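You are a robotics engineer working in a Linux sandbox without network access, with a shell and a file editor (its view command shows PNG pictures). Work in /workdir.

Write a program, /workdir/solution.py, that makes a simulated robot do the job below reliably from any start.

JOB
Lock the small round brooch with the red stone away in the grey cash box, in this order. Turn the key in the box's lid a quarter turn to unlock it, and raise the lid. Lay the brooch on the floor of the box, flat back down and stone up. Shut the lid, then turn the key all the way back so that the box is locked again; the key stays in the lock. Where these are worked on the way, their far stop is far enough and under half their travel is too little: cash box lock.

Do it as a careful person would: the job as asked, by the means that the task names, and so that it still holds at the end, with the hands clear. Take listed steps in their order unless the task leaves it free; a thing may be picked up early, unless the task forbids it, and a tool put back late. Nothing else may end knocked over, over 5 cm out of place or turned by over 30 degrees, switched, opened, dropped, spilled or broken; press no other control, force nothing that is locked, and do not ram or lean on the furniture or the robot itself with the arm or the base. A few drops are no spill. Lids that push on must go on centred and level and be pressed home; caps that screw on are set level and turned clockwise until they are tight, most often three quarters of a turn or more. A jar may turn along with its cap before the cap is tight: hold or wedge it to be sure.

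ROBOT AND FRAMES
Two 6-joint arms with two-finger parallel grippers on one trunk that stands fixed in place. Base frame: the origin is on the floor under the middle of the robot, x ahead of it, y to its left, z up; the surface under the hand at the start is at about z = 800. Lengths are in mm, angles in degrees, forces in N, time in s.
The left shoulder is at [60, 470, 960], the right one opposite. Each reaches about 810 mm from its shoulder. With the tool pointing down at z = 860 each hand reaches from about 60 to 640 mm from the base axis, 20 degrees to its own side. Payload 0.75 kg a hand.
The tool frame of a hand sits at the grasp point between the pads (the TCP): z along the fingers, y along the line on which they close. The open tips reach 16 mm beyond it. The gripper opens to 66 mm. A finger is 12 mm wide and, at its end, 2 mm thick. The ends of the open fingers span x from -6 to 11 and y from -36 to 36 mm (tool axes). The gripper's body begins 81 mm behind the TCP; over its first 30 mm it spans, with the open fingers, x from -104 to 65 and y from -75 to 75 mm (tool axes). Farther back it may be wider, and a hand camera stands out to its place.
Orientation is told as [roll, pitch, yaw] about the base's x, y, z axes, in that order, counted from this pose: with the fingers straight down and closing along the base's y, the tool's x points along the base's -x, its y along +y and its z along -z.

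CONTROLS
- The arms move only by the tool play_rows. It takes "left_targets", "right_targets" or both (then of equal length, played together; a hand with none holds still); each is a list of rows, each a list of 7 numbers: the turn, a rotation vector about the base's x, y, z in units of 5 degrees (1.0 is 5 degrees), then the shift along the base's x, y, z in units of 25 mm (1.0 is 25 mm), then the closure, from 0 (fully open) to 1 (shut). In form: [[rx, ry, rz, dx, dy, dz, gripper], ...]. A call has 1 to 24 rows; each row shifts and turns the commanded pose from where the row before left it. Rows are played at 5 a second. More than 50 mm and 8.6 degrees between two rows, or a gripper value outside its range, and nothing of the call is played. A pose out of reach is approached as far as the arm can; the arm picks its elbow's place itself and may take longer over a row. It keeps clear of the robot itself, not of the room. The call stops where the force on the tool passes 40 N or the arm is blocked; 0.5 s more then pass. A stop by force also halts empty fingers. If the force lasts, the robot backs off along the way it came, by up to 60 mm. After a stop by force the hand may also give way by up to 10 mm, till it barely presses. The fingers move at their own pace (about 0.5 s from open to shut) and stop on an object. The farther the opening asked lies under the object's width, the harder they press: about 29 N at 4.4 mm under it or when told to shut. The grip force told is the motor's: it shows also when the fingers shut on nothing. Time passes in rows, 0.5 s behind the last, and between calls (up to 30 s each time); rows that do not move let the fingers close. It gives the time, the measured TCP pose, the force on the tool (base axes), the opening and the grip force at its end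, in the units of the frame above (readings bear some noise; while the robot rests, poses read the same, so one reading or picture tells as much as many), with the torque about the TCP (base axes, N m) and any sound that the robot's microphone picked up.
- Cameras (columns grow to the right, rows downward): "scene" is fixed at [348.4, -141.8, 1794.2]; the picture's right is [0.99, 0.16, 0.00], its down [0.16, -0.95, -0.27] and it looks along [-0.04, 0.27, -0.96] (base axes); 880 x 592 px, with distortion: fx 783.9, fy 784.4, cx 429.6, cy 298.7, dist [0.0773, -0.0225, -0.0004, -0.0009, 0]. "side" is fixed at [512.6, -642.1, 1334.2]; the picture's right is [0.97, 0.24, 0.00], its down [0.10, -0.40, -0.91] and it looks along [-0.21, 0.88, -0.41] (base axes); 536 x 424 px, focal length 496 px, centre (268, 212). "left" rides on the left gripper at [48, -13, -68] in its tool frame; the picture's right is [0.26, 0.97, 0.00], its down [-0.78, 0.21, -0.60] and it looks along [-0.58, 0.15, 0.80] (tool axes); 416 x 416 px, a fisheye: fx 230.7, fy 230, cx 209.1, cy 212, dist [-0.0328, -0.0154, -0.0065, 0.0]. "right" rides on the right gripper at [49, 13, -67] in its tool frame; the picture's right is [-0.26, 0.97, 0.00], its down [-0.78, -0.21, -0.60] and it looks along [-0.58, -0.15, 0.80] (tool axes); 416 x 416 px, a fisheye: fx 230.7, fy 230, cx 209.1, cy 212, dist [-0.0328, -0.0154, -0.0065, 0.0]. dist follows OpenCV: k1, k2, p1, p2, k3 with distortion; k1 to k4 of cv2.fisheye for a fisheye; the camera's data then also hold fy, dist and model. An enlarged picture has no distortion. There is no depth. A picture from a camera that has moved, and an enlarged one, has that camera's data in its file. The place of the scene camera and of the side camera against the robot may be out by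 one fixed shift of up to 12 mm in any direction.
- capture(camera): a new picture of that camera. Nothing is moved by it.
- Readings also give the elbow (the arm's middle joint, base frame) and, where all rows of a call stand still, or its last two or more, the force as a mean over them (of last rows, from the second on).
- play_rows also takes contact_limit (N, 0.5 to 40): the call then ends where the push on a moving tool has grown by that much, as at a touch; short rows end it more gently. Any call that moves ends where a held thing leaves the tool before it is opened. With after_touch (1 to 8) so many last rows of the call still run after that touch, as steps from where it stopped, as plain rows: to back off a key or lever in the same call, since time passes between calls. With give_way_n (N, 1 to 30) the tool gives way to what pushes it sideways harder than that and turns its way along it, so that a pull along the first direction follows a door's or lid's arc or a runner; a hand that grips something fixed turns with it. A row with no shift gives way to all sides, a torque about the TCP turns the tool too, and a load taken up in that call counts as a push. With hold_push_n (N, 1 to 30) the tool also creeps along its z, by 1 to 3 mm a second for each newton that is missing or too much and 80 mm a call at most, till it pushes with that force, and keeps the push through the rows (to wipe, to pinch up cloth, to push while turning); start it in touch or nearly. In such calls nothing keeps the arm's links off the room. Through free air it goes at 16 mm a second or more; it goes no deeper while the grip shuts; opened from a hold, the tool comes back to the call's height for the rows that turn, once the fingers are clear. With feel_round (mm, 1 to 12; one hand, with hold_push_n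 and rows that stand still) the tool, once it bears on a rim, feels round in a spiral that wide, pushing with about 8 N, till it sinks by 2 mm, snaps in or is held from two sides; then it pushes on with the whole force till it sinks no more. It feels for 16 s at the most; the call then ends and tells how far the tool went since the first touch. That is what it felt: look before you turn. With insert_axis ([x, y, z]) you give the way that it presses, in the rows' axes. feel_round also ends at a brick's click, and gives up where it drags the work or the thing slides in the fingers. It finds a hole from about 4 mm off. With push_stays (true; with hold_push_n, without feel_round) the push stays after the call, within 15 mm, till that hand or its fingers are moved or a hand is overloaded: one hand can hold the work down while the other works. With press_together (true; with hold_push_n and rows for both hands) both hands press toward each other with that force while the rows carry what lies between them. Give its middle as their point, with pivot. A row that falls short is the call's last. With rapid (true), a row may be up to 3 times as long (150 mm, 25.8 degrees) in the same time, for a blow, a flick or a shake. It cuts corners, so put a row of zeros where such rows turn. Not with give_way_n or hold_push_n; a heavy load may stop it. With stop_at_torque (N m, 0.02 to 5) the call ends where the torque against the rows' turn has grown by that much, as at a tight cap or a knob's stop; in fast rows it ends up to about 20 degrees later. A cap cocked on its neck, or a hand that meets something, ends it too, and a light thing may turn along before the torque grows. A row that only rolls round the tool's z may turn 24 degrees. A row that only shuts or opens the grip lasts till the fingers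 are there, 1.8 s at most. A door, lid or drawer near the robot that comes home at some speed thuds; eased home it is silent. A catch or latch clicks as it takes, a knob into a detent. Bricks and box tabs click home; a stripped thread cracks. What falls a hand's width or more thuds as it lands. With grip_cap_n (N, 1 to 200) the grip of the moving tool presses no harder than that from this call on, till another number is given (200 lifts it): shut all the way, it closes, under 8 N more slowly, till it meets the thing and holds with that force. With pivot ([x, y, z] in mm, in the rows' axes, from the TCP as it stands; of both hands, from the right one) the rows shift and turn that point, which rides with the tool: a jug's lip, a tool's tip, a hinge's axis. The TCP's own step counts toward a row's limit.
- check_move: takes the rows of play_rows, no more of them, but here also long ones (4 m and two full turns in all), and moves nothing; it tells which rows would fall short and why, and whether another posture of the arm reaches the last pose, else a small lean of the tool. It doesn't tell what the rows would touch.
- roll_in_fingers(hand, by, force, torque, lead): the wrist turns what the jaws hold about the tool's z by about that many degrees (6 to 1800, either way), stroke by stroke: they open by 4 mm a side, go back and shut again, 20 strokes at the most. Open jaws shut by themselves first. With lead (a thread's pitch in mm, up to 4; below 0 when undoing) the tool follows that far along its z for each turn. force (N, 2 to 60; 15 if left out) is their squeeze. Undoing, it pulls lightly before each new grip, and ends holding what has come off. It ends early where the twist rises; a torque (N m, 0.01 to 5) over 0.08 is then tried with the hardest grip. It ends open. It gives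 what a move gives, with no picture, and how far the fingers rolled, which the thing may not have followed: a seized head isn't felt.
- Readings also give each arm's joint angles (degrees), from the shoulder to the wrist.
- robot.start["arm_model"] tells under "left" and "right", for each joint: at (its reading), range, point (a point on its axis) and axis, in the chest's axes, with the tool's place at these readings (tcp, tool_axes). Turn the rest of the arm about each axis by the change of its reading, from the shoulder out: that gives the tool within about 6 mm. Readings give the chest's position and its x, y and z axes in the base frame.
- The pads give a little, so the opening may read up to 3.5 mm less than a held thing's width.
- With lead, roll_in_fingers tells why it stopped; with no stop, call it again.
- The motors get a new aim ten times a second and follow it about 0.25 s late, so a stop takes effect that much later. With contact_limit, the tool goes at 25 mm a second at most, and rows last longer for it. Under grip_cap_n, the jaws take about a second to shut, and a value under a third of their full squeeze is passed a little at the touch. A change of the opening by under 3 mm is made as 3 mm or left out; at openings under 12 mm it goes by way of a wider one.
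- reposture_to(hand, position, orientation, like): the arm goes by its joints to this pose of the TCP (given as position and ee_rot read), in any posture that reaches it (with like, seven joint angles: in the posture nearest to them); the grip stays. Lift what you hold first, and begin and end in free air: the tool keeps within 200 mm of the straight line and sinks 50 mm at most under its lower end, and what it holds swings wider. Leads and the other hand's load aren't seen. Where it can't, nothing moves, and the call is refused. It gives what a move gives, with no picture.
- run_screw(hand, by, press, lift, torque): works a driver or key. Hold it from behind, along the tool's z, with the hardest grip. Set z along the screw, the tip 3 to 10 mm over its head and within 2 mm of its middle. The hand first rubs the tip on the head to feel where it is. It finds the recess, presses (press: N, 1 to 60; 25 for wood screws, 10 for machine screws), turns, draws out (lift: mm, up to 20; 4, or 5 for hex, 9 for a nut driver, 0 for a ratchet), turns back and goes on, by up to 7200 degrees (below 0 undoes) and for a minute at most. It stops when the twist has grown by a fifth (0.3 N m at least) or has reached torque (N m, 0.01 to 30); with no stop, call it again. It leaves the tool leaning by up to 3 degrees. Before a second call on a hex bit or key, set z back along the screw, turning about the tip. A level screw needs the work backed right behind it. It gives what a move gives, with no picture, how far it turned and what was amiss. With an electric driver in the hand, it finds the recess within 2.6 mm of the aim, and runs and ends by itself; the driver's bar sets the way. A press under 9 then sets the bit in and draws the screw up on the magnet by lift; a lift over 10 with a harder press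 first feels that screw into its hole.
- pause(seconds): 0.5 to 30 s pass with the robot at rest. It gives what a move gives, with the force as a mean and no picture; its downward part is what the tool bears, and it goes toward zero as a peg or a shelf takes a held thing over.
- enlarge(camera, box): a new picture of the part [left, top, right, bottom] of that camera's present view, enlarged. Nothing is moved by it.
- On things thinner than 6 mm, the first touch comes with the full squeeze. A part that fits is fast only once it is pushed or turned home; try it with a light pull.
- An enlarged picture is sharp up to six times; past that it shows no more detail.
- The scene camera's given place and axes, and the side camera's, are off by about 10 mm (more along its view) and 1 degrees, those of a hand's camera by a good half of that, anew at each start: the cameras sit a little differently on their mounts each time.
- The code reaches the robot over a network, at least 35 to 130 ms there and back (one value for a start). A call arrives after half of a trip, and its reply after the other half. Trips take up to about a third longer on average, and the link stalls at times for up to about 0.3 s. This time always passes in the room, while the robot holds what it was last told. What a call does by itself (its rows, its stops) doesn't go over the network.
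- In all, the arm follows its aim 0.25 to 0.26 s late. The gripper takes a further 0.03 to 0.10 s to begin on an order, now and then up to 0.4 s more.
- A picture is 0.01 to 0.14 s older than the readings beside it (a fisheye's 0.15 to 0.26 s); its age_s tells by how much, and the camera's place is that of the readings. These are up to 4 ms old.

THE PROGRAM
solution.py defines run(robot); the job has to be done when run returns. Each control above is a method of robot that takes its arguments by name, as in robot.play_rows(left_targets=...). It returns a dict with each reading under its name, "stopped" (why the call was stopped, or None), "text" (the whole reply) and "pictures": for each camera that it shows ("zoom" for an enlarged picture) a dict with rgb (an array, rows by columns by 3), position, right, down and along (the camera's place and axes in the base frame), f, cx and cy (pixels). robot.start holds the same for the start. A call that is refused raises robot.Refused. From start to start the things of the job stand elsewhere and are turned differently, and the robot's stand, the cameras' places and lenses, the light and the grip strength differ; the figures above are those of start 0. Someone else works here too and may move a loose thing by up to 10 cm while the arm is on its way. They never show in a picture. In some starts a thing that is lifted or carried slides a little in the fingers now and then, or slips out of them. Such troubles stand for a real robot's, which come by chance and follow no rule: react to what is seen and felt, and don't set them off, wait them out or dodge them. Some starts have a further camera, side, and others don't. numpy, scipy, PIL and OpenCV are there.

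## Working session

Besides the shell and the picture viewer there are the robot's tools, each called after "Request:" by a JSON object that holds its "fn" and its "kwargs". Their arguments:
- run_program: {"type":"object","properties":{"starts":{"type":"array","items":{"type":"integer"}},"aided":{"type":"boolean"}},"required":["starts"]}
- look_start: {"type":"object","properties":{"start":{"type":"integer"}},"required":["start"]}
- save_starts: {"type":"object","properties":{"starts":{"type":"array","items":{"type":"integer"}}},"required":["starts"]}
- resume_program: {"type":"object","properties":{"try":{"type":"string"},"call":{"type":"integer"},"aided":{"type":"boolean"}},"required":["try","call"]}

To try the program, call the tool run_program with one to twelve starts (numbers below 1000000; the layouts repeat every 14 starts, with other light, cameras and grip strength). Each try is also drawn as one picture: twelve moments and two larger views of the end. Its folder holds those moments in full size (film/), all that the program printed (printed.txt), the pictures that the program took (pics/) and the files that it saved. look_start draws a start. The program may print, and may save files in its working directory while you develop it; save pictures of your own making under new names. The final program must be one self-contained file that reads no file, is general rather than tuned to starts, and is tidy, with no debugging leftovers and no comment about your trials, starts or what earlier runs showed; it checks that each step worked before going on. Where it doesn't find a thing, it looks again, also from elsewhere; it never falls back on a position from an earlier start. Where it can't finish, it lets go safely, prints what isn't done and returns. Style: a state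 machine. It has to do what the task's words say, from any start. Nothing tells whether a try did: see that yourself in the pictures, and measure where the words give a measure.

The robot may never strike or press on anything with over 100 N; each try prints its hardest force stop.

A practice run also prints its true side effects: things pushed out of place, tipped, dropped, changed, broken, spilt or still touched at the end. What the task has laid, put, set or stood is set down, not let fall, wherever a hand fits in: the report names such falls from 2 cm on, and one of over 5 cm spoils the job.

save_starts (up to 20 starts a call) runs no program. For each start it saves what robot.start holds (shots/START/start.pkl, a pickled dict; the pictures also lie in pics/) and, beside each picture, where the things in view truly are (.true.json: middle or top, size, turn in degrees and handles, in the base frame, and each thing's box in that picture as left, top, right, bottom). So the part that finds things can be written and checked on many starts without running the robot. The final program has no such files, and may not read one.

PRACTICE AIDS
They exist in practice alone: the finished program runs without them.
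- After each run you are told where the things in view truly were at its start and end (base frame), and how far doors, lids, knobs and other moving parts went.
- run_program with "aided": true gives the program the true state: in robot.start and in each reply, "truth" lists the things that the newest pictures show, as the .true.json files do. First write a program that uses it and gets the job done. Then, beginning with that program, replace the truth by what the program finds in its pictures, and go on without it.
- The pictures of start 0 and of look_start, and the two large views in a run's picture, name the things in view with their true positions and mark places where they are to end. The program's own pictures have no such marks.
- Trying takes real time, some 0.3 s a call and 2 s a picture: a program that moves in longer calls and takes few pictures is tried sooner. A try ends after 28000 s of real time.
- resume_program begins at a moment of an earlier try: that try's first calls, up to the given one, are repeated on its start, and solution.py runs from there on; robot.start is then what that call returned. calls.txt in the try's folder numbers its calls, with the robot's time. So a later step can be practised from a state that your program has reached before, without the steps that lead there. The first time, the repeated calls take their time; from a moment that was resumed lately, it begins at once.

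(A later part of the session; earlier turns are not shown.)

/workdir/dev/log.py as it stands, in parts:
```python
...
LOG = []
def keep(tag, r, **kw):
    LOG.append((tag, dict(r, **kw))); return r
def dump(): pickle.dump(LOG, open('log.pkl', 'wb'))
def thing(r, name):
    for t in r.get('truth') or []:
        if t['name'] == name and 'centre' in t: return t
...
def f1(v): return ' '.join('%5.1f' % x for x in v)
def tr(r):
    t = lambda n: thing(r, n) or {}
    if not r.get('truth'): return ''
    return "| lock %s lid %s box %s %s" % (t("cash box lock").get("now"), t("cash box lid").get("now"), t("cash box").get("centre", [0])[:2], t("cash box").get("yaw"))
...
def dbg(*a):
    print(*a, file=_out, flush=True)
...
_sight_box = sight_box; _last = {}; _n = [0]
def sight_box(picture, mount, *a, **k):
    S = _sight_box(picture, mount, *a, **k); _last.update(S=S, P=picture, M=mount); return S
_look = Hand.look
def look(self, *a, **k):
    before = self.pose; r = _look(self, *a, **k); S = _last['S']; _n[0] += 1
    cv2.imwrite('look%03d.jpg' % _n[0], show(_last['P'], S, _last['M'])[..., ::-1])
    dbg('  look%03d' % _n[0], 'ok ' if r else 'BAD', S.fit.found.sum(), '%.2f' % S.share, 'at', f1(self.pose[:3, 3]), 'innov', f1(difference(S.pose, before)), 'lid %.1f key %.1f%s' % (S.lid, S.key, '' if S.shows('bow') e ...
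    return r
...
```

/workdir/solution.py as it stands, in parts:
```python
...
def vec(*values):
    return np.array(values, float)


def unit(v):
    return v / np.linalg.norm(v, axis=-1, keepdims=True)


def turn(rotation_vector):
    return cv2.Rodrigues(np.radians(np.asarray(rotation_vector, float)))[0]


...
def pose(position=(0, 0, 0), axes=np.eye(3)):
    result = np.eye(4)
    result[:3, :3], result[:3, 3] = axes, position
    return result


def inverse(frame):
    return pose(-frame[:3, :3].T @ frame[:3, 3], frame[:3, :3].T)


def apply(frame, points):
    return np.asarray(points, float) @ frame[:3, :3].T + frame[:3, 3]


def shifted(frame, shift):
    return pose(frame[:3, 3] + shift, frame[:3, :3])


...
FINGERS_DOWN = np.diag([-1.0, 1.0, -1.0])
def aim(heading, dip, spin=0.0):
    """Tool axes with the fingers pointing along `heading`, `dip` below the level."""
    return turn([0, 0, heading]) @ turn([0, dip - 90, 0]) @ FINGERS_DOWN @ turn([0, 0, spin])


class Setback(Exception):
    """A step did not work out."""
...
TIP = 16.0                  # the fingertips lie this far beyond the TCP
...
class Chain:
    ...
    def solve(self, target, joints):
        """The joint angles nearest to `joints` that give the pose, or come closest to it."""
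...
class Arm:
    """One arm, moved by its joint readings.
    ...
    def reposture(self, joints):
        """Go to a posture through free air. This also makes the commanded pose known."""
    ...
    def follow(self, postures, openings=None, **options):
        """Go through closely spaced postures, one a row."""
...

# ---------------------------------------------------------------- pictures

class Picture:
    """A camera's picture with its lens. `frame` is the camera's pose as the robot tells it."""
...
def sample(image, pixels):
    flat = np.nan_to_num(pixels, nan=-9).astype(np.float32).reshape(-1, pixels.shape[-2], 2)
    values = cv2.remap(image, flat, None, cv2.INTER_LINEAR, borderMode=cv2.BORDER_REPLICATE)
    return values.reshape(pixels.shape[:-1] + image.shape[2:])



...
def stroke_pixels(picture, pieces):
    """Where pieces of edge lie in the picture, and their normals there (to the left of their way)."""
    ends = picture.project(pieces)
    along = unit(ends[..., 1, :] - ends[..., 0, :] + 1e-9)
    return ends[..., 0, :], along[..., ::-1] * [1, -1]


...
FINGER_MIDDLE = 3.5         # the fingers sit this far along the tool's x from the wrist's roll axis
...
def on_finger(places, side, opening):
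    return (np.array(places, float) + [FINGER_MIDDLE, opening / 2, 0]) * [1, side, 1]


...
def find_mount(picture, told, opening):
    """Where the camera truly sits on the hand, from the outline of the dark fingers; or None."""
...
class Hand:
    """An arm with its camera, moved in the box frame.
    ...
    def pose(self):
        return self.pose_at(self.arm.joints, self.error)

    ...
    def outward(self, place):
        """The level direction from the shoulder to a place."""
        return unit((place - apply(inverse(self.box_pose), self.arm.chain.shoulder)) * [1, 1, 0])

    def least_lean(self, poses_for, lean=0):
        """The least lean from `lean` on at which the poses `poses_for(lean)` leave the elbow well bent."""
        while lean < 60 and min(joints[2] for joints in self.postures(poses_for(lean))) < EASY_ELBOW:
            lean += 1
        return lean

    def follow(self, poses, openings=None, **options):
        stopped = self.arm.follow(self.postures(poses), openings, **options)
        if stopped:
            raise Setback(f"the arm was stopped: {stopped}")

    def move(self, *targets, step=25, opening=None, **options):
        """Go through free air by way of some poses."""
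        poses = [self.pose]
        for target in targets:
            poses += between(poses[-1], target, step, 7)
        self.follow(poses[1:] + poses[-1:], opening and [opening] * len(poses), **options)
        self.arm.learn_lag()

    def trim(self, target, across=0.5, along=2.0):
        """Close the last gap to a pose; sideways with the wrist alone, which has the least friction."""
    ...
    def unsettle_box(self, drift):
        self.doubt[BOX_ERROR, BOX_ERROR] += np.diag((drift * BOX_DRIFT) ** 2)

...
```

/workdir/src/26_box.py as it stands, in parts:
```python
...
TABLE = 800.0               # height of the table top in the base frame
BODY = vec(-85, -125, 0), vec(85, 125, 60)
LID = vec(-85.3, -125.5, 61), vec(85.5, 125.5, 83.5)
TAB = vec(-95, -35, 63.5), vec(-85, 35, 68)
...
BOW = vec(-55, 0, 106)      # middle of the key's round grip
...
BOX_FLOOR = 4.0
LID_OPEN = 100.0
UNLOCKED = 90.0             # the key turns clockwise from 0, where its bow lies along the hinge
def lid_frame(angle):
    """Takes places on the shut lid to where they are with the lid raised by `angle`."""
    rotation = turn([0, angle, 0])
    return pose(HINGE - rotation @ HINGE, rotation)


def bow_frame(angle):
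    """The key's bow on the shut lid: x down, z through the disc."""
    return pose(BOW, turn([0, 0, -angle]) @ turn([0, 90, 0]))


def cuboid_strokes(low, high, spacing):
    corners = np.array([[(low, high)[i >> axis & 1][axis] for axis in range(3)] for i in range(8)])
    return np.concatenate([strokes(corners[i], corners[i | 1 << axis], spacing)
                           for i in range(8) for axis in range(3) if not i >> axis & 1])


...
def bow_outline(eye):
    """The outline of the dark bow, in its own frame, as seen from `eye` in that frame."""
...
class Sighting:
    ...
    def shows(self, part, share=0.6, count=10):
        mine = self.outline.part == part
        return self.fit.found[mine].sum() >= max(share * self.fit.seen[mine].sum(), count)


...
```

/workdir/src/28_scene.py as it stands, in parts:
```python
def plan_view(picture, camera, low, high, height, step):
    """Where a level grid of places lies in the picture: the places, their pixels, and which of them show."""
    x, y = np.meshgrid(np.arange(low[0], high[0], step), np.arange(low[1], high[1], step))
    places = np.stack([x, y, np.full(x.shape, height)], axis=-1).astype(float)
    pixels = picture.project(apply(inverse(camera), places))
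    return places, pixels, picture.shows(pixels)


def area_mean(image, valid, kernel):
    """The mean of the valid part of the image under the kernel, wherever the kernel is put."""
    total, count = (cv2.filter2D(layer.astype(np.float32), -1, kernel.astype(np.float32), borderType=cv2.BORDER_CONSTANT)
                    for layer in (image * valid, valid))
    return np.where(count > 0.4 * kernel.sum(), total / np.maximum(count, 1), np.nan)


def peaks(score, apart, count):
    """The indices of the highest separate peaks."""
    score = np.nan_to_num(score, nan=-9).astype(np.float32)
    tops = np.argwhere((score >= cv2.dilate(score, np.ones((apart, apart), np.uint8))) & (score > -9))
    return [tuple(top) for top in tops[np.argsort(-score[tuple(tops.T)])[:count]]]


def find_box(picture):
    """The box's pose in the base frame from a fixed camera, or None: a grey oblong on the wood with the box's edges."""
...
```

```bash
cd /workdir && cat runs/016*/dbg.txt | sed 's/  */ /g'
```

```text
 look001 ok 271 0.97 at -62.3 36.3 194.4 innov 14.0 15.0 2.9 -0.7 0.2 1.0 lid -0.0 key 90.5 | lock 90.0 lid -0.0 box [547.0, 19.0] -90.0
 look002 ok 280 0.88 at -134.4 20.2 113.1 innov -2.6 1.1 -0.5 0.1 0.6 -0.7 lid -0.0 key 92.9 | lock 90.0 lid -0.0 box [547.0, 19.0] -90.0
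 look003 ok 246 0.87 at -110.6 18.5 81.9 innov -0.7 0.2 -0.5 -0.0 -0.1 0.4 lid -0.0 key 90.0? | lock 90.0 lid -0.0 box [547.0, 19.0] -90.0
4 7 20 true lid 1.6 depth 6.4 out -0.8 tip in lid -89.4 24.5 60.3 box [0. 0.]
8 7 20 true lid 7.7 depth 6.7 out -0.8 tip in lid -89.0 24.4 60.5 box [0. 0.]
12 7 20 true lid 12.8 depth 7.9 out -0.5 tip in lid -87.7 22.9 60.5 box [0. 0.]
12 8 20 true lid 12.8 depth 8.2 out -0.2 tip in lid -87.3 22.6 60.6 box [0. 0.]
12 12 20 true lid 11.3 depth 11.1 out 0.5 tip in lid -84.4 22.9 60.0 box [0. 0.]
12 16 20 true lid 12.3 depth 15.6 out 0.6 tip in lid -80.1 23.0 58.8 box [1. 0.]
12 20 20 true lid 12.0 depth 18.7 out 1.5 tip in lid -77.0 22.9 58.4 box [2. 0.]
12 24 20 true lid 11.9 depth 23.9 out 1.9 tip in lid -72.0 23.7 57.0 box [2. 0.]
12 28 20 true lid 12.1 depth 27.7 out 2.0 tip in lid -68.3 23.2 56.0 box [3. 0.]
12 32 20 true lid 12.3 depth 31.8 out 2.5 tip in lid -64.2 24.1 55.0 box [3. 0.]
12 28 20 true lid 12.1 depth 29.8 out 2.3 tip in lid -66.2 25.5 55.6 box [3. 0.]
12 24 20 true lid 12.4 depth 25.4 out 2.2 tip in lid -70.4 24.5 57.1 box [3. 0.]
12 20 20 true lid 12.6 depth 19.5 out 1.2 tip in lid -76.2 23.1 58.2 box [3. 0.]
12 16 20 true lid 12.3 depth 15.7 out 1.2 tip in lid -79.8 24.0 59.3 box [3. 0.]
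12 12 20 true lid 12.2 depth 12.9 out 0.7 tip in lid -82.6 23.4 59.8 box [3. 0.]
12 8 20 true lid 12.2 depth 8.5 out -0.5 tip in lid -87.1 23.5 60.1 box [3. 0.]

12 8 32 true lid 12.3 depth 9.1 out 0.1 tip in lid -87.3 24.7 58.8 box [3. 0.]
12 12 32 true lid 12.5 depth 11.8 out 0.1 tip in lid -84.9 22.7 57.4 box [4. 0.]
12 16 32 true lid 12.2 depth 14.1 out 0.6 tip in lid -82.8 24.4 56.5 box [5. 0.]
12 20 32 true lid 11.4 depth 17.0 out 1.4 tip in lid -80.0 24.9 55.5 box [9. 0.]
12 24 32 true lid 10.4 depth 19.7 out 1.4 tip in lid -77.9 24.2 53.7 box [12. -1.]
12 28 32 true lid 12.0 depth 25.3 out 1.5 tip in lid -72.8 22.7 51.4 box [15. -2.]
12 32 32 true lid 12.0 depth 30.5 out 2.5 tip in lid -67.8 23.5 49.4 box [17. -2.]
12 28 32 true lid 11.5 depth 28.1 out 2.1 tip in lid -70.2 22.4 50.2 box [17. -2.]
12 24 32 true lid 12.3 depth 24.2 out 1.8 tip in lid -73.5 21.9 52.2 box [17. -2.]
12 20 32 true lid 11.8 depth 20.1 out 1.5 tip in lid -77.2 23.3 54.0 box [17. -2.]
12 16 32 true lid 11.7 depth 17.1 out 1.3 tip in lid -79.8 24.4 55.4 box [17. -2.]
12 12 32 true lid 11.9 depth 12.2 out 0.4 tip in lid -84.4 24.1 57.3 box [17. -2.]
12 8 32 true lid 12.6 depth 9.2 out 0.1 tip in lid -87.1 23.4 58.8 box [17. -2.]

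18 8 20 true lid 17.9 depth 7.2 out -0.5 tip in lid -88.4 24.8 60.5 box [17. -2.]
24 8 20 true lid 24.7 depth 10.6 out 0.4 tip in lid -84.9 24.3 60.4 box [17. -2.]
30 8 20 true lid 30.4 depth 9.7 out 0.5 tip in lid -85.7 24.3 60.7 box [17. -2.]
30 12 20 true lid 30.2 depth 10.3 out 0.6 tip in lid -85.1 23.8 60.5 box [17. -2.]
30 16 20 true lid 30.0 depth 14.4 out 0.9 tip in lid -81.1 22.7 59.4 box [17. -2.]
30 20 20 true lid 30.2 depth 20.4 out 1.7 tip in lid -75.2 22.7 58.2 box [17. -2.]
30 24 20 true lid 30.1 depth 24.1 out 2.0 tip in lid -71.6 22.9 57.2 box [17. -2.]
30 28 20 true lid 30.1 depth 28.4 out 2.5 tip in lid -67.5 23.2 56.3 box [17. -2.]
30 32 20 true lid 30.3 depth 32.5 out 2.9 tip in lid -63.4 23.7 55.3 box [17. -2.]
30 28 20 true lid 30.0 depth 30.4 out 3.0 tip in lid -65.4 22.2 55.8 box [17. -2.]
30 24 20 true lid 29.4 depth 25.1 out 2.0 tip in lid -70.8 22.6 56.5 box [17. -2.]
30 20 20 true lid 29.9 depth 20.3 out 1.8 tip in lid -75.3 24.2 58.2 box [17. -2.]
30 16 20 true lid 29.5 depth 16.9 out 1.4 tip in lid -78.8 24.8 58.9 box [17. -2.]
30 12 20 true lid 29.9 depth 12.1 out 0.9 tip in lid -83.4 24.6 60.1 box [17. -2.]
30 8 20 true lid 30.2 depth 8.7 out -0.2 tip in lid -86.9 23.9 60.3 box [17. -2.]

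24 7 20 true lid 24.4 depth 6.0 out -0.2 tip in lid -89.4 23.6 61.3 box [17. -2.]
18 7 20 true lid 19.4 depth 6.1 out -0.3 tip in lid -89.3 22.1 61.3 box [17. -2.]
12 7 20 true lid 11.3 depth 7.0 out -0.5 tip in lid -88.6 21.3 60.5 box [17. -2.]
6 7 20 true lid 6.0 depth 6.3 out -0.2 tip in lid -89.1 22.1 61.1 box [17. -2.]
2 7 20 true lid 2.4 depth 6.4 out -0.3 tip in lid -89.1 23.1 61.1 box [17. -2.]
 !! 119.0 [None, 'thud'] F 0.0 -1.9 4.0
-2 7 20 true lid -0.0 depth 8.1 out -3.3 tip in lid -88.4 24.4 57.9 box [18. -2.]
| lock 90.0 lid -0.0 box [565.0, 17.0] -91.0
```

```bash
cd /workdir && cat >> src/28_scene.py <<'E'


def read_key(picture, camera, hidden):
    """The key's angle in the shut lid, from the outline of its bow; None if the bow isn't seen."""
    slips = np.stack(np.meshgrid(*[np.arange(-3, 3.1, 0.5)] * 2), axis=-1).reshape(-1, 1, 2)
    angles, scores = np.arange(-10.0, UNLOCKED + 11), []
    for angle in angles:
        bow = inverse(camera) @ bow_frame(angle)
        pixels, normals = stroke_pixels(picture, apply(bow, bow_outline(inverse(bow)[:3, 3])))
        seen = picture.shows(pixels, 6) & (sample(hidden, pixels) == 0)
        outer, inner = (sample(picture.light, pixels + slips + side * normals) for side in (1, -1))
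        scores.append(((outer - inner) * seen).sum(axis=1).max() / max(seen.sum(), 0.7 * len(seen)))
    return angles[np.argmax(scores)] if max(scores) > 0.15 else None


# ---------------------------------------------------------------- the brooch

BROOCH_RADIUS, BROOCH_HEIGHT, STONE_RADIUS = 22.0, 13.0, 9.0


def over_floor(places):
    return (np.abs(places[..., :2]) < BODY[1][:2]).all(axis=-1)


def find_brooch(picture, camera, hidden=None):
    """Where the brooch lies stone up, on the table or in the open box: a red spot in a dark ring. Or None."""
    step = 1.5
    places, pixels, valid = plan_view(picture, camera, (-330, -330), (100, 330), BROOCH_HEIGHT - 2, step)
    if hidden is not None:
        valid &= sample(hidden, pixels) == 0
    redness, light = sample(picture.redness, pixels), sample(picture.light, pixels)
    radius = np.hypot(*np.meshgrid(*[np.arange(-21, 21.1, step)] * 2))
    stone, ring = radius < STONE_RADIUS - 2, (radius > STONE_RADIUS + 4) & (radius < BROOCH_RADIUS - 3)
    score = area_mean(redness, valid, stone) - area_mean(redness, valid, ring)
    score -= np.maximum(area_mean(light, valid, ring) - area_mean(light, valid, stone) - 0.1, 0)
    for at in peaks(score, 9, 1):
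        if score[at] > 0.35:
            near = valid & (np.linalg.norm(places - places[at], axis=-1) < STONE_RADIUS + 5)
            red = near & (redness > np.percentile(redness[near], 90) - score[at] / 2)
            spot, eye = places[red].mean(axis=0), camera[:3, 3]
            ground = BOX_FLOOR * over_floor(spot)
            return np.r_[(spot + (eye - spot) * (ground + 1) / (eye - spot)[2])[:2], ground]
    return None
E
cat > src/40_paths.py <<'E'


# ---------------------------------------------------------------- where the hand goes

def leaning(hand, place, lean):
    """The turn that tilts a hand pointing down at `place` back toward its shoulder."""
    return turn(np.cross(hand.outward(place), [0, 0, 1]) * lean)


def backed(target, distance):
    return shifted(target, -distance * target[:3, 2])


def survey_pose(hand, spin=45):
    """High over the front of the box, clear of the lid whether that is open or shut."""
    return pose(BOW + [0, 0, 85] - 30 * hand.outward(BOW), leaning(hand, BOW, 25) @ aim(spin, 90))


def key_pose(hand, lean, key):
    """The fingers on either side of the bow, with the wrist's roll axis through its middle."""
    return backed(pose(BOW, leaning(hand, BOW, lean) @ aim(90 - key, 90)), 8)


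# The lid has no stay, so it rides between the open fingers all the way. The lower fingertip lifts
# the tab, slides in under the rim once the lid has grown light, and moves along to the near corner,
# which is all that the arm can reach of the open lid.
CAGE_OPENING = 42.0
HOOKED, CAGED = 28.0, 32.0      # the fingertip slides in or out between these angles of the lid
LID_PATH = np.array([
    # lid angle; place on the lid that the tool's axis meets; fingertips beyond it; heading; dip
    [-3, -87.6, 20, 83.9, 7, 0, 20],
    [0, -87.6, 20, 83.9, 7, 0, 20],
    [HOOKED, -87.6, 20, 83.9, 8, 0, 48],
    [CAGED, -87.5, 20, 86.5, 32, 0, 50],
    [42, -85, 22, 85, 25, 0, 48],
    [52, -85, 58, 83, 25, 14, 50],
    [70, -85, 112, 78, 30, 48, 42],
    [85, -77, 125, 74, 33, 56, 32],
    [LID_OPEN, -68, 125, 72, 32, 60, 22]])


def cage_pose(hand, lid):
    x, y, z, depth, heading, dip = (np.interp(lid, LID_PATH[:, 0], column) for column in LID_PATH.T[1:])
    raised, ahead = lid_frame(lid), aim(-hand.sign * heading, dip)[:, 2]
    across = unit(np.cross(hand.sign * raised[:3, 2], ahead))
    axes = np.array([across, np.cross(ahead, across), ahead]).T
    return backed(pose(apply(raised, [x, hand.sign * y, z]), axes), TIP - depth)


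def cage_path(hand, start, end):
    """Poses that take the lid from one angle to another, slowly near its stops and where the finger slides in."""
    angles = [start]
    while angles[-1] != end:
        pace = np.interp(angles[-1], [2, 8, HOOKED - 3, HOOKED, CAGED, CAGED + 3, 85, 92], [0.35, 2, 2, 0.6, 0.6, 2, 2, 0.6])
        angles.append(np.clip(end, angles[-1] - pace, angles[-1] + pace))
    return [cage_pose(hand, angle) for angle in angles]


def tab_approach(hand):
    """From free air down to just short of the tab."""
    under = cage_pose(hand, LID_PATH[0, 0])
    return [pose([-140, hand.sign * 25, 165], aim(0, 50, hand.sign * 45)),
            shifted(under, [-35, 0, 37]), shifted(under, [-16, 0, 2])]


def corner_approach(hand):
    """From free air to just short of the open lid's corner."""
    return [pose([-40, hand.sign * 110, 215], aim(-hand.sign * 45, 60)),
            pose([50, hand.sign * 170, 225], aim(-hand.sign * 58, 35)), backed(cage_pose(hand, LID_OPEN), 60)]


def hand_hull(opening):
    """Points on the outside of the hand: fingers, rail and cameras."""
    fingers = [on_finger([(x * width, out, z) for x in (-1, 1) for width, out, z in
                          [(5, 2, 16), (9, 12, -5), (13, 20, -25), (21, 5, -25), (16, 36, -44), (28, 7, -50)]], side, opening)
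               for side in (-1, 1)]
    blocks = [cuboid_strokes(vec(*low), vec(*high), 15)[:, 0] for low, high in
              [((-25, -76, -111), (25, 76, -81)), ((40, -28, -90), (65, 28, -62)), ((-104, -26, -111), (-55, 26, -70))]]
    return np.concatenate(fingers + blocks)


def gap_to_cuboid(points, low, high):
    return np.linalg.norm(np.maximum(np.maximum(low - points, points - high), 0), axis=-1)


def clearance(target, opening):
    """How far the hand keeps from the walls of the box and from its open lid."""
    points = apply(target, hand_hull(opening))
    walls = np.hypot((np.abs(points[:, :2]) - BODY[1][:2]).max(axis=1), np.maximum(points[:, 2] - BODY[1][2], 0))
    return min(walls.min(), gap_to_cuboid(apply(inverse(lid_frame(LID_OPEN)), points), *LID).min())


GRASP_OPENING = 60.0
CARRY_HEIGHT = 80.0


def grasp_pose(place, heading, lean):
    """The fingertips just off the ground on either side of a brooch that lies at `place`."""
    axes = aim(heading, 90 - lean)
    return pose(place + [0, 0, 1.5 + 0.06 * lean] - axes @ [FINGER_MIDDLE, 0, TIP] - 4 * axes[:, 2] * [1, 1, 0], axes)


def plan_grasp(hand, place):
    """The heading and lean that take the brooch with the hand most upright and clear of the box."""
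    plans = []
    for heading in -hand.sign * np.arange(-30, 121, 15):
        lean = hand.least_lean(lambda lean: [shifted(grasp_pose(place, heading, lean), [0, 0, 30])], 12)
        room = clearance(grasp_pose(place, heading, lean), GRASP_OPENING)
        plans.append((2 * min(room, 18) - lean - 0.05 * abs(heading + hand.sign * 20), heading, lean))
    return max(plans)[1:]
E
cat > src/50_job.py <<'E'


# ---------------------------------------------------------------- the job

class Job:
    """The state machine: each state does one step, checks it and returns the next state."""

    MOST_SETBACKS = 8

    def __init__(self, robot):
        self.robot = robot
        self.arms = [Arm(robot, side) for side in ("left", "right")]
        self.hand = None
        self.lid, self.key, self.laid = 0.0, 0.0, False     # as last seen
        self.way_out = []                                   # poses that lead from the work to free air

    def run(self):
        state, setbacks = self.locate, 0
        while state:
            try:
                state = state()
            except (Setback, self.robot.Refused) as setback:
                setbacks += 1
                print(f"{state.__name__}: {setback}")
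                state = self.recover if setbacks <= self.MOST_SETBACKS else self.give_up

    def next_step(self):
        if self.lid > 0:
            return self.shut_lid if self.laid else self.pick_brooch
        if self.laid:
            return self.finish if self.key < 5 else self.lock
        return self.raise_lid if self.key > UNLOCKED - 8 else self.unlock

    def park(self, arm):
        arm.reposture(arm.chain.solve(pose([340, arm.sign * 400, 1080], FINGERS_DOWN), arm.joints))

    def locate(self):
        """Clear the view, find the box, and take the nearer arm."""
        for arm in self.arms:
            self.park(arm)
        for camera in ("scene", "side"):
            if camera in self.robot.start["pictures"]:
                box = find_box(Picture(self.robot.capture(camera=camera)["pictures"][camera]))
                if box is not None:
                    self.hand = Hand(self.arms[0 if box[1, 3] > 0 else 1], box, None)
                    return self.survey
        raise Setback("the cash box is not in sight")

    def survey(self):
        """From above the box, see how hand, lid and key stand."""
        hand = self.hand
        for spin in (45, 10, 80):
            hand.move(survey_pose(hand, spin), step=35, opening=50, grip_cap_n=200)
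            if hand.mount is None:
                picture = Picture(self.robot.capture(camera=hand.arm.side)["pictures"][hand.arm.side])
                hand.mount = find_mount(picture, inverse(hand.arm.read) @ picture.frame, hand.arm.opening)
            if hand.mount is None:
                continue
            view = hand.picture()
            for lid in (self.lid, LID_OPEN - self.lid):
                if hand.look(lid, self.key, view=view):
                    self.lid = lid
                    key = self.key if lid else read_key(view[0], hand.pose @ hand.mount, view[1])
                    if key is not None:
                        self.key = key
                        return self.next_step()
        raise Setback("the box or its key can't be made out")

    def sight(self, lid, lid_spread=0.01, view=None):
        """Sight the box with the lid at about this angle, and return the lid's angle."""
        seen = self.hand.look(lid, self.key, lid_spread, view=view)
        if not seen:
            raise Setback("the box is not as expected")
        return seen.lid

    def unlock(self):
        self.turn_key(UNLOCKED)
        if self.key <= UNLOCKED - 8:
            raise Setback(f"the key got only to {self.key:.0f} degrees")
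        return self.raise_lid

    def lock(self):
        self.turn_key(0.0)
        if self.key >= 5:
            raise Setback(f"the key got back only to {self.key:.0f} degrees")
        return self.finish

    def turn_key(self, goal):
        """Turn the key to its stop in a loose fork of the fingers, which can't bend it."""
        hand, arm = self.hand, self.hand.arm
        lean = hand.least_lean(lambda lean: [key_pose(hand, lean, UNLOCKED / 2)])
        engaged = key_pose(hand, lean, np.clip(self.key, 0, UNLOCKED))
        hand.move(backed(engaged, 35), opening=44)
        self.sight(0)
        self.way_out = [backed(key_pose(hand, lean, UNLOCKED / 2), 45)]
        hand.move(engaged, step=10)
        self.sight(0)
        hand.trim(engaged, 0.7, 3)
        if np.linalg.norm(apply(inverse(hand.pose), BOW)[:2]) > 2.5:
            raise Setback("the fingers are not centred on the key")
        fork = 7 + 0.22 * max(lean - 4, 0)
        arm.set_opening(fork, rows=7, grip_cap_n=8)
        way, sweep = (1 if goal > 0 else -1), abs(goal - self.key) + 4
        for roll in [sweep / 3] * 3 + [4] * 9:
            hand.bend_wrist([0, 0], way * roll, rows=1 + int(roll / 7))
            if arm.squeeze > 5.5:
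                break
        arm.set_opening(50, rows=3, grip_cap_n=200)
        hand.unsettle_box(6)
        hand.move(backed(hand.pose, 30), backed(key_pose(hand, lean, goal), 35), step=15)
        self.way_out, self.key = [], goal
        view = hand.picture()
        self.sight(0, view=view)
        key = read_key(view[0], hand.pose @ hand.mount, view[1])
        if key is None:
            raise Setback("the key can't be made out")
        self.key = key

    def swing_lid(self, start, end):
        """Take the lid along between two angles and see that it came."""
        self.hand.follow(cage_path(self.hand, start, end))
        self.hand.unsettle_box(5)
        if abs(self.sight(end, 3) - end) > 9:
            raise Setback("the lid did not follow the fingers")

    def raise_lid(self):
        hand = self.hand
        high, facing, near = tab_approach(hand)
        hand.move(high, facing, opening=CAGE_OPENING)
        self.way_out = [facing, high]
        self.sight(0)
        hand.move(near, step=12)
        self.way_out = [near, facing, high]
        self.sight(0)
        under = cage_pose(hand, LID_PATH[0, 0])
        hand.move(under, step=5)
        hand.trim(under, 2, 1.2)
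        self.swing_lid(LID_PATH[0, 0], HOOKED)
        self.swing_lid(HOOKED, 42)
        self.swing_lid(42, LID_OPEN)
        self.way_out = corner_approach(hand)[::-1]
        hand.arm.set_opening(GRASP_OPENING)
        hand.move(self.way_out[0], step=12)
        if self.sight(LID_OPEN, 3) < LID_OPEN - 6:
            raise Setback("the lid does not stand open")
        self.lid = LID_OPEN
        self.leave()
        return self.pick_brooch

    def leave(self):
        way_out, self.way_out = self.way_out, []
        if way_out:
            self.hand.move(*way_out)

    def spot_brooch(self):
        view = self.hand.picture()
        self.hand.look(LID_OPEN, self.key, view=view)
        return find_brooch(view[0], self.hand.pose @ self.hand.mount, view[1])

    def pick_brooch(self):
        hand, arm = self.hand, self.hand.arm
        for x, y, heading in ((-120, 20, 20), (-40, 40, 50), (-170, 120, 0), (-190, -30, 50)):
            hand.move(pose([x, hand.sign * y, 150], aim(-hand.sign * heading, 62)), opening=GRASP_OPENING)
            place = self.spot_brooch()
            if place is not None:
                break
        else:
            raise Setback("the brooch is not in sight")
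        for _ in range(5):
            heading, lean = plan_grasp(hand, place)
            above = shifted(grasp_pose(place, heading, lean), [0, 0, CARRY_HEIGHT] - 15 * hand.outward(place))
            hand.move(above, shifted(grasp_pose(place, heading, lean), [0, 0, 22]), step=18)
            self.way_out = [above]
            before, place = place, self.spot_brooch()
            if place is None:
                raise Setback("the brooch is gone from where it lay")
            if np.linalg.norm(place - before) < 12:
                break
            self.leave()
        grasp = grasp_pose(place, heading, lean)
        hand.move(shifted(grasp, [0, 0, 16]), grasp, step=5)
        hand.trim(grasp, 1.5, 2)
        arm.set_opening(0, rows=6, grip_cap_n=20)
        if not self.holding():
            raise Setback("the fingers missed the brooch")
        hand.move(shifted(grasp, [0, 0, 20]), above, step=12)
        self.way_out, self.lean = [], lean
        if not self.holding():
            raise Setback("the brooch slipped")
        return self.lay_brooch

    def holding(self):
        return 1.5 * BROOCH_RADIUS < self.hand.arm.opening < 2.2 * BROOCH_RADIUS

    def lay_brooch(self):
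        hand, arm = self.hand, self.hand.arm
        place, heading = vec(0, hand.sign * 22, BOX_FLOOR), -hand.sign * 58
        rise = [0, 0, CARRY_HEIGHT - BOX_FLOOR] - 10 * hand.outward(place)
        lean = hand.least_lean(lambda lean: [shifted(grasp_pose(place, heading, lean), rise)], min(self.lean, 20))
        down = grasp_pose(place, heading, lean)
        hand.move(shifted(down, rise), step=18)
        self.sight(LID_OPEN)
        self.way_out = [shifted(down, rise)]
        hand.move(shifted(down, [0, 0, 14]), step=12)
        hand.move(down, step=4)
        if not self.holding():
            raise Setback("the brooch slipped")
        arm.set_opening(GRASP_OPENING - 4, rows=4, grip_cap_n=200)
        hand.move(shifted(down, [0, 0, 20]), step=7)
        self.leave()
        place = self.spot_brooch()
        if place is None or not over_floor(place):
            raise Setback("the brooch does not lie stone up in the box")
        self.laid = True
        return self.shut_lid

    def shut_lid(self):
        hand = self.hand
        approach = corner_approach(hand)
        hand.move(shifted(hand.pose, [-20, 0, 50]), *approach, opening=GRASP_OPENING)
        self.way_out = approach[::-1]
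        self.sight(LID_OPEN)
        hand.move(cage_pose(hand, LID_OPEN), step=10)
        hand.arm.set_opening(CAGE_OPENING)
        self.way_out = tab_approach(hand)[::-1]
        self.swing_lid(LID_OPEN, CAGED)
        self.swing_lid(CAGED, HOOKED)
        hand.follow(cage_path(hand, HOOKED, LID_PATH[0, 0]))
        hand.unsettle_box(8)
        hand.move(*self.way_out[:2], step=10)
        self.way_out = self.way_out[2:]
        if self.sight(0, 2) > 1.5:
            raise Setback("the lid is not shut")
        self.lid = 0.0
        self.leave()
        return self.lock

    def recover(self):
        if self.hand is None:
            return self.locate
        self.hand.arm.set_opening(max(self.hand.arm.opening, 50), rows=3, grip_cap_n=200)
        self.leave()
        self.hand.unsettle_box(25)
        return self.survey

    def finish(self):
        self.hand.move(survey_pose(self.hand))
        self.park(self.hand.arm)
        print("The brooch is locked away in the cash box.")

    def give_up(self):
        print("Not done.")


def run(robot):
    Job(robot).run()
E
python3 - <<'E'
s=open('/workdir/src/26_box.py').read()
s=s.replace('vec(85, 125, 60)','vec(85, 125, 61.5)').replace('vec(-85.3, -125.5, 61)','vec(-85.3, -125.5, 62.3)')
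open('/workdir/src/26_box.py','w').write(s)
s=open('/workdir/dev/log.py').read()
s=s.replace('''    S = _sight_box(picture, mount, *a, **k); _last.update(S=S, P=picture, M=mount); return S''','''    S = _sight_box(picture, mount, *a, **k); _last.update(S=S, P=picture, M=mount, a=a); return S''')
s=s.replace('''    return r
Hand.look''','''    a = _last['a']; LOG.append(dict(n=_n[0], data=_last['P'].data, mount=self.mount, expected=a[0], spread=a[1], opening=self.arm.opening, pose=self.pose, q=self.arm.joints, state=_last.get('state'), truth=self.arm.reply.get('truth'), side=self.arm.side))
    return r
Hand.look''')
s+='''_pinit = Picture.__init__
def pinit(self, data): _pinit(self, data); self.data = data
Picture.__init__ = pinit
'''
open('/workdir/dev/log.py','w').write(s)
E
cat > dev/wrap.py <<'E'
import functools
def _wrap(name):
    f = getattr(Job, name)
    @functools.wraps(f)
    def g(self, *a, **k):
        _last['state'] = name; _last['job'] = self
        dbg('==', name, self.hand.arm.reply['clock'] if self.hand else '')
        try: return f(self, *a, **k)
        except Setback as e: dbg('  SETBACK', e); raise
    setattr(Job, name, g)
for _name in 'locate survey unlock lock raise_lid seek_brooch turn_brooch_over pick_brooch lay_brooch shut_lid recover finish give_up'.split():
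    if hasattr(Job, _name): _wrap(_name)
def _truebrooch():
    r = _last['job'].hand.arm.reply; b, c = thing(r, 'brooch'), thing(r, 'cash box')
    return f1(turn([0, 0, -90 - c['yaw']]) @ (vec(*b['centre']) - c['centre']) + [0, 0, 30]) if b and c else ''
_fb = find_brooch
def find_brooch(*a, **k):
    r = _fb(*a, **k); dbg('  brooch', r, 'true', _truebrooch()); return r
_rk = read_key
def read_key(*a, **k):
    r = _rk(*a, **k); dbg('  read_key', r); return r
_so = Arm.set_opening
def set_opening(self, o, *a, **k):
    r = _so(self, o, *a, **k); H = _last['job'].hand
    dbg('  opening %.1f ->' % o, self.opening, 'sq', self.squeeze, 'tips', f1(apply(H.pose, [FINGER_MIDDLE, 0, TIP])), 'lean %.0f' % np.degrees(np.arccos(-H.pose[2, 2])), 'q', ' '.join('%.0f' % x for x in self.joints)); return r
Arm.set_opening = set_opening
_bw = Hand.bend_wrist
def bend_wrist(self, shift, spin, *a, **k):
    _bw(self, shift, spin, *a, **k)
    if abs(spin) > 2.6: dbg('  roll %.0f' % spin, 'bow', f1(apply(inverse(self.pose), BOW)), 'open', self.arm.opening, 'sq', self.arm.squeeze, tr(self.arm.reply))
Hand.bend_wrist = bend_wrist
def run(robot):
    try: Job(robot).run()
    finally: dump()
E
cat > dev/mkd.sh <<'E'
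#!/bin/sh
cd /workdir; cat src/*.py dev/log.py dev/wrap.py $1 > solution.py; python3 -c "import ast;ast.parse(open('solution.py').read())"
E
chmod +x dev/mkd.sh; dev/mkd.sh
```

```text
(no output)
```

Request:
{"fn": "run_program", "kwargs": {"starts": [4,10], "aided": true}}

```text
start 4: the program ran to its end; ended at 168 s after 101 calls; force stops 0; side effects: none; picture: runs/017_start4/film.png
truly, at the start (base frame, mm): cash box lock middle [445.0, -140.0, 877.0], turned to 0.0 degrees (shut 0.0, open 90.0); cash box lid middle [498.0, -140.0, 878.0], turned to -0.0 degrees (shut 0.0, open 100.0); brooch middle [337.0, -248.0, 806.0], turned -143.0 degrees; cash box key middle [445.0, -140.0, 901.0], turned 90.0 degrees; stuffed envelope middle [400.0, -410.0, 812.0], turned -90.0 degrees; stuffed envelope middle [400.0, -410.0, 804.0], turned -90.0 degrees; stored box middle [680.0, 240.0, 950.0], turned 90.0 degrees; cash box middle [500.0, -140.0, 830.0], turned -90.0 degrees
truly, at the end (base frame, mm): cash box lock middle [445.0, -141.0, 877.0], turned to -0.0 degrees (shut 0.0, open 90.0); cash box lid middle [498.0, -140.0, 878.0], turned to -0.0 degrees (shut 0.0, open 100.0); brooch middle [500.0, -163.0, 810.0], turned -99.0 degrees; stuffed envelope middle [400.0, -410.0, 812.0], turned -90.0 degrees; stuffed envelope middle [400.0, -410.0, 804.0], turned -90.0 degrees; cash box key middle [445.0, -141.0, 901.0], turned 90.0 degrees; moisture meter switch middle [400.0, 133.0, 833.0], slid to 0.0 (shut 0.0, open 22.0); stored box middle [680.0, 240.0, 950.0], turned 90.0 degrees; cash box middle [500.0, -140.0, 830.0], turned -90.0 degrees; moisture meter middle [419.0, 92.0, 812.0], turned -70.0 degrees; stored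 box middle [680.0, 240.0, 850.0], turned -90.0 degrees; duster middle [697.0, -448.0, 801.0], its own corners [[792.0, -535.0, 801.0], [785.0, -358.0, 801.0], [608.0, -363.0, 801.0], [614.0, -540.0, 801.0]], 100% lying open
truly, parts that move: cash box lock turns from 0 (shut) to 90 (open) degrees: 0 at the start, 0 to 90 on the way, -0 at the end; cash box lid turns from 0 (shut) to 100 (open) degrees: -0 at the start, -0 to 100 on the way, -0 at the end; moisture meter switch slides from 0 (shut) to 22 (open) mm: 0 at the start, 0 to 0 on the way, 0 at the end
The brooch is locked away in the cash box.

start 10: the program ran to its end; ended at 178 s after 102 calls; force stops 0; side effects: none; picture: runs/017_start10/film.png
truly, at the start (base frame, mm): cash box lock middle [491.0, 20.0, 877.0], turned to 0.0 degrees (shut 0.0, open 90.0); cash box lid middle [544.0, 20.0, 878.0], turned to -0.0 degrees (shut 0.0, open 100.0); brooch middle [331.0, -62.0, 806.0], turned 84.0 degrees; cash box key middle [491.0, 20.0, 901.0], turned 90.0 degrees; moisture meter switch middle [446.0, 293.0, 833.0], slid to 0.0 (shut 0.0, open 22.0); stuffed envelope middle [446.0, -250.0, 812.0], turned -90.0 degrees; stuffed envelope middle [446.0, -250.0, 804.0], turned -90.0 degrees; moisture meter middle [465.0, 252.0, 812.0], turned -70.0 degrees; cash box middle [546.0, 20.0, 830.0], turned -90.0 degrees
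truly, at the end (base frame, mm): cash box lock middle [493.0, 19.0, 877.0], turned to -0.0 degrees (shut 0.0, open 90.0); cash box lid middle [546.0, 19.0, 878.0], turned to -0.0 degrees (shut 0.0, open 100.0); brooch middle [550.0, 43.0, 810.0], turned 42.0 degrees; moisture meter switch middle [446.0, 293.0, 833.0], slid to 0.0 (shut 0.0, open 22.0); moisture meter middle [465.0, 252.0, 812.0], turned -70.0 degrees; stuffed envelope middle [446.0, -250.0, 812.0], turned -90.0 degrees; stuffed envelope middle [446.0, -250.0, 804.0], turned -90.0 degrees; stored box middle [726.0, 400.0, 950.0], turned 90.0 degrees; cash box key middle [493.0, 19.0, 901.0], turned 90.0 degrees; stored box middle [726.0, 400.0, 850.0], turned -90.0 degrees; duster middle [697.0, -398.0, 801.0], its own corners [[792.0, -485.0, 801.0], [785.0, -308.0, 801.0], [608.0, -313.0, 801.0], [615.0, -490.0, 801.0]], 100% lying open
truly, parts that move: cash box lock turns from 0 (shut) to 90 (open) degrees: 0 at the start, 0 to 90 on the way, -0 at the end; cash box lid turns from 0 (shut) to 100 (open) degrees: -0 at the start, -0 to 100 on the way, -0 at the end; moisture meter switch slides from 0 (shut) to 22 (open) mm: 0 at the start, 0 to 0 on the way, 0 at the end
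The brooch is locked away in the cash box.
```

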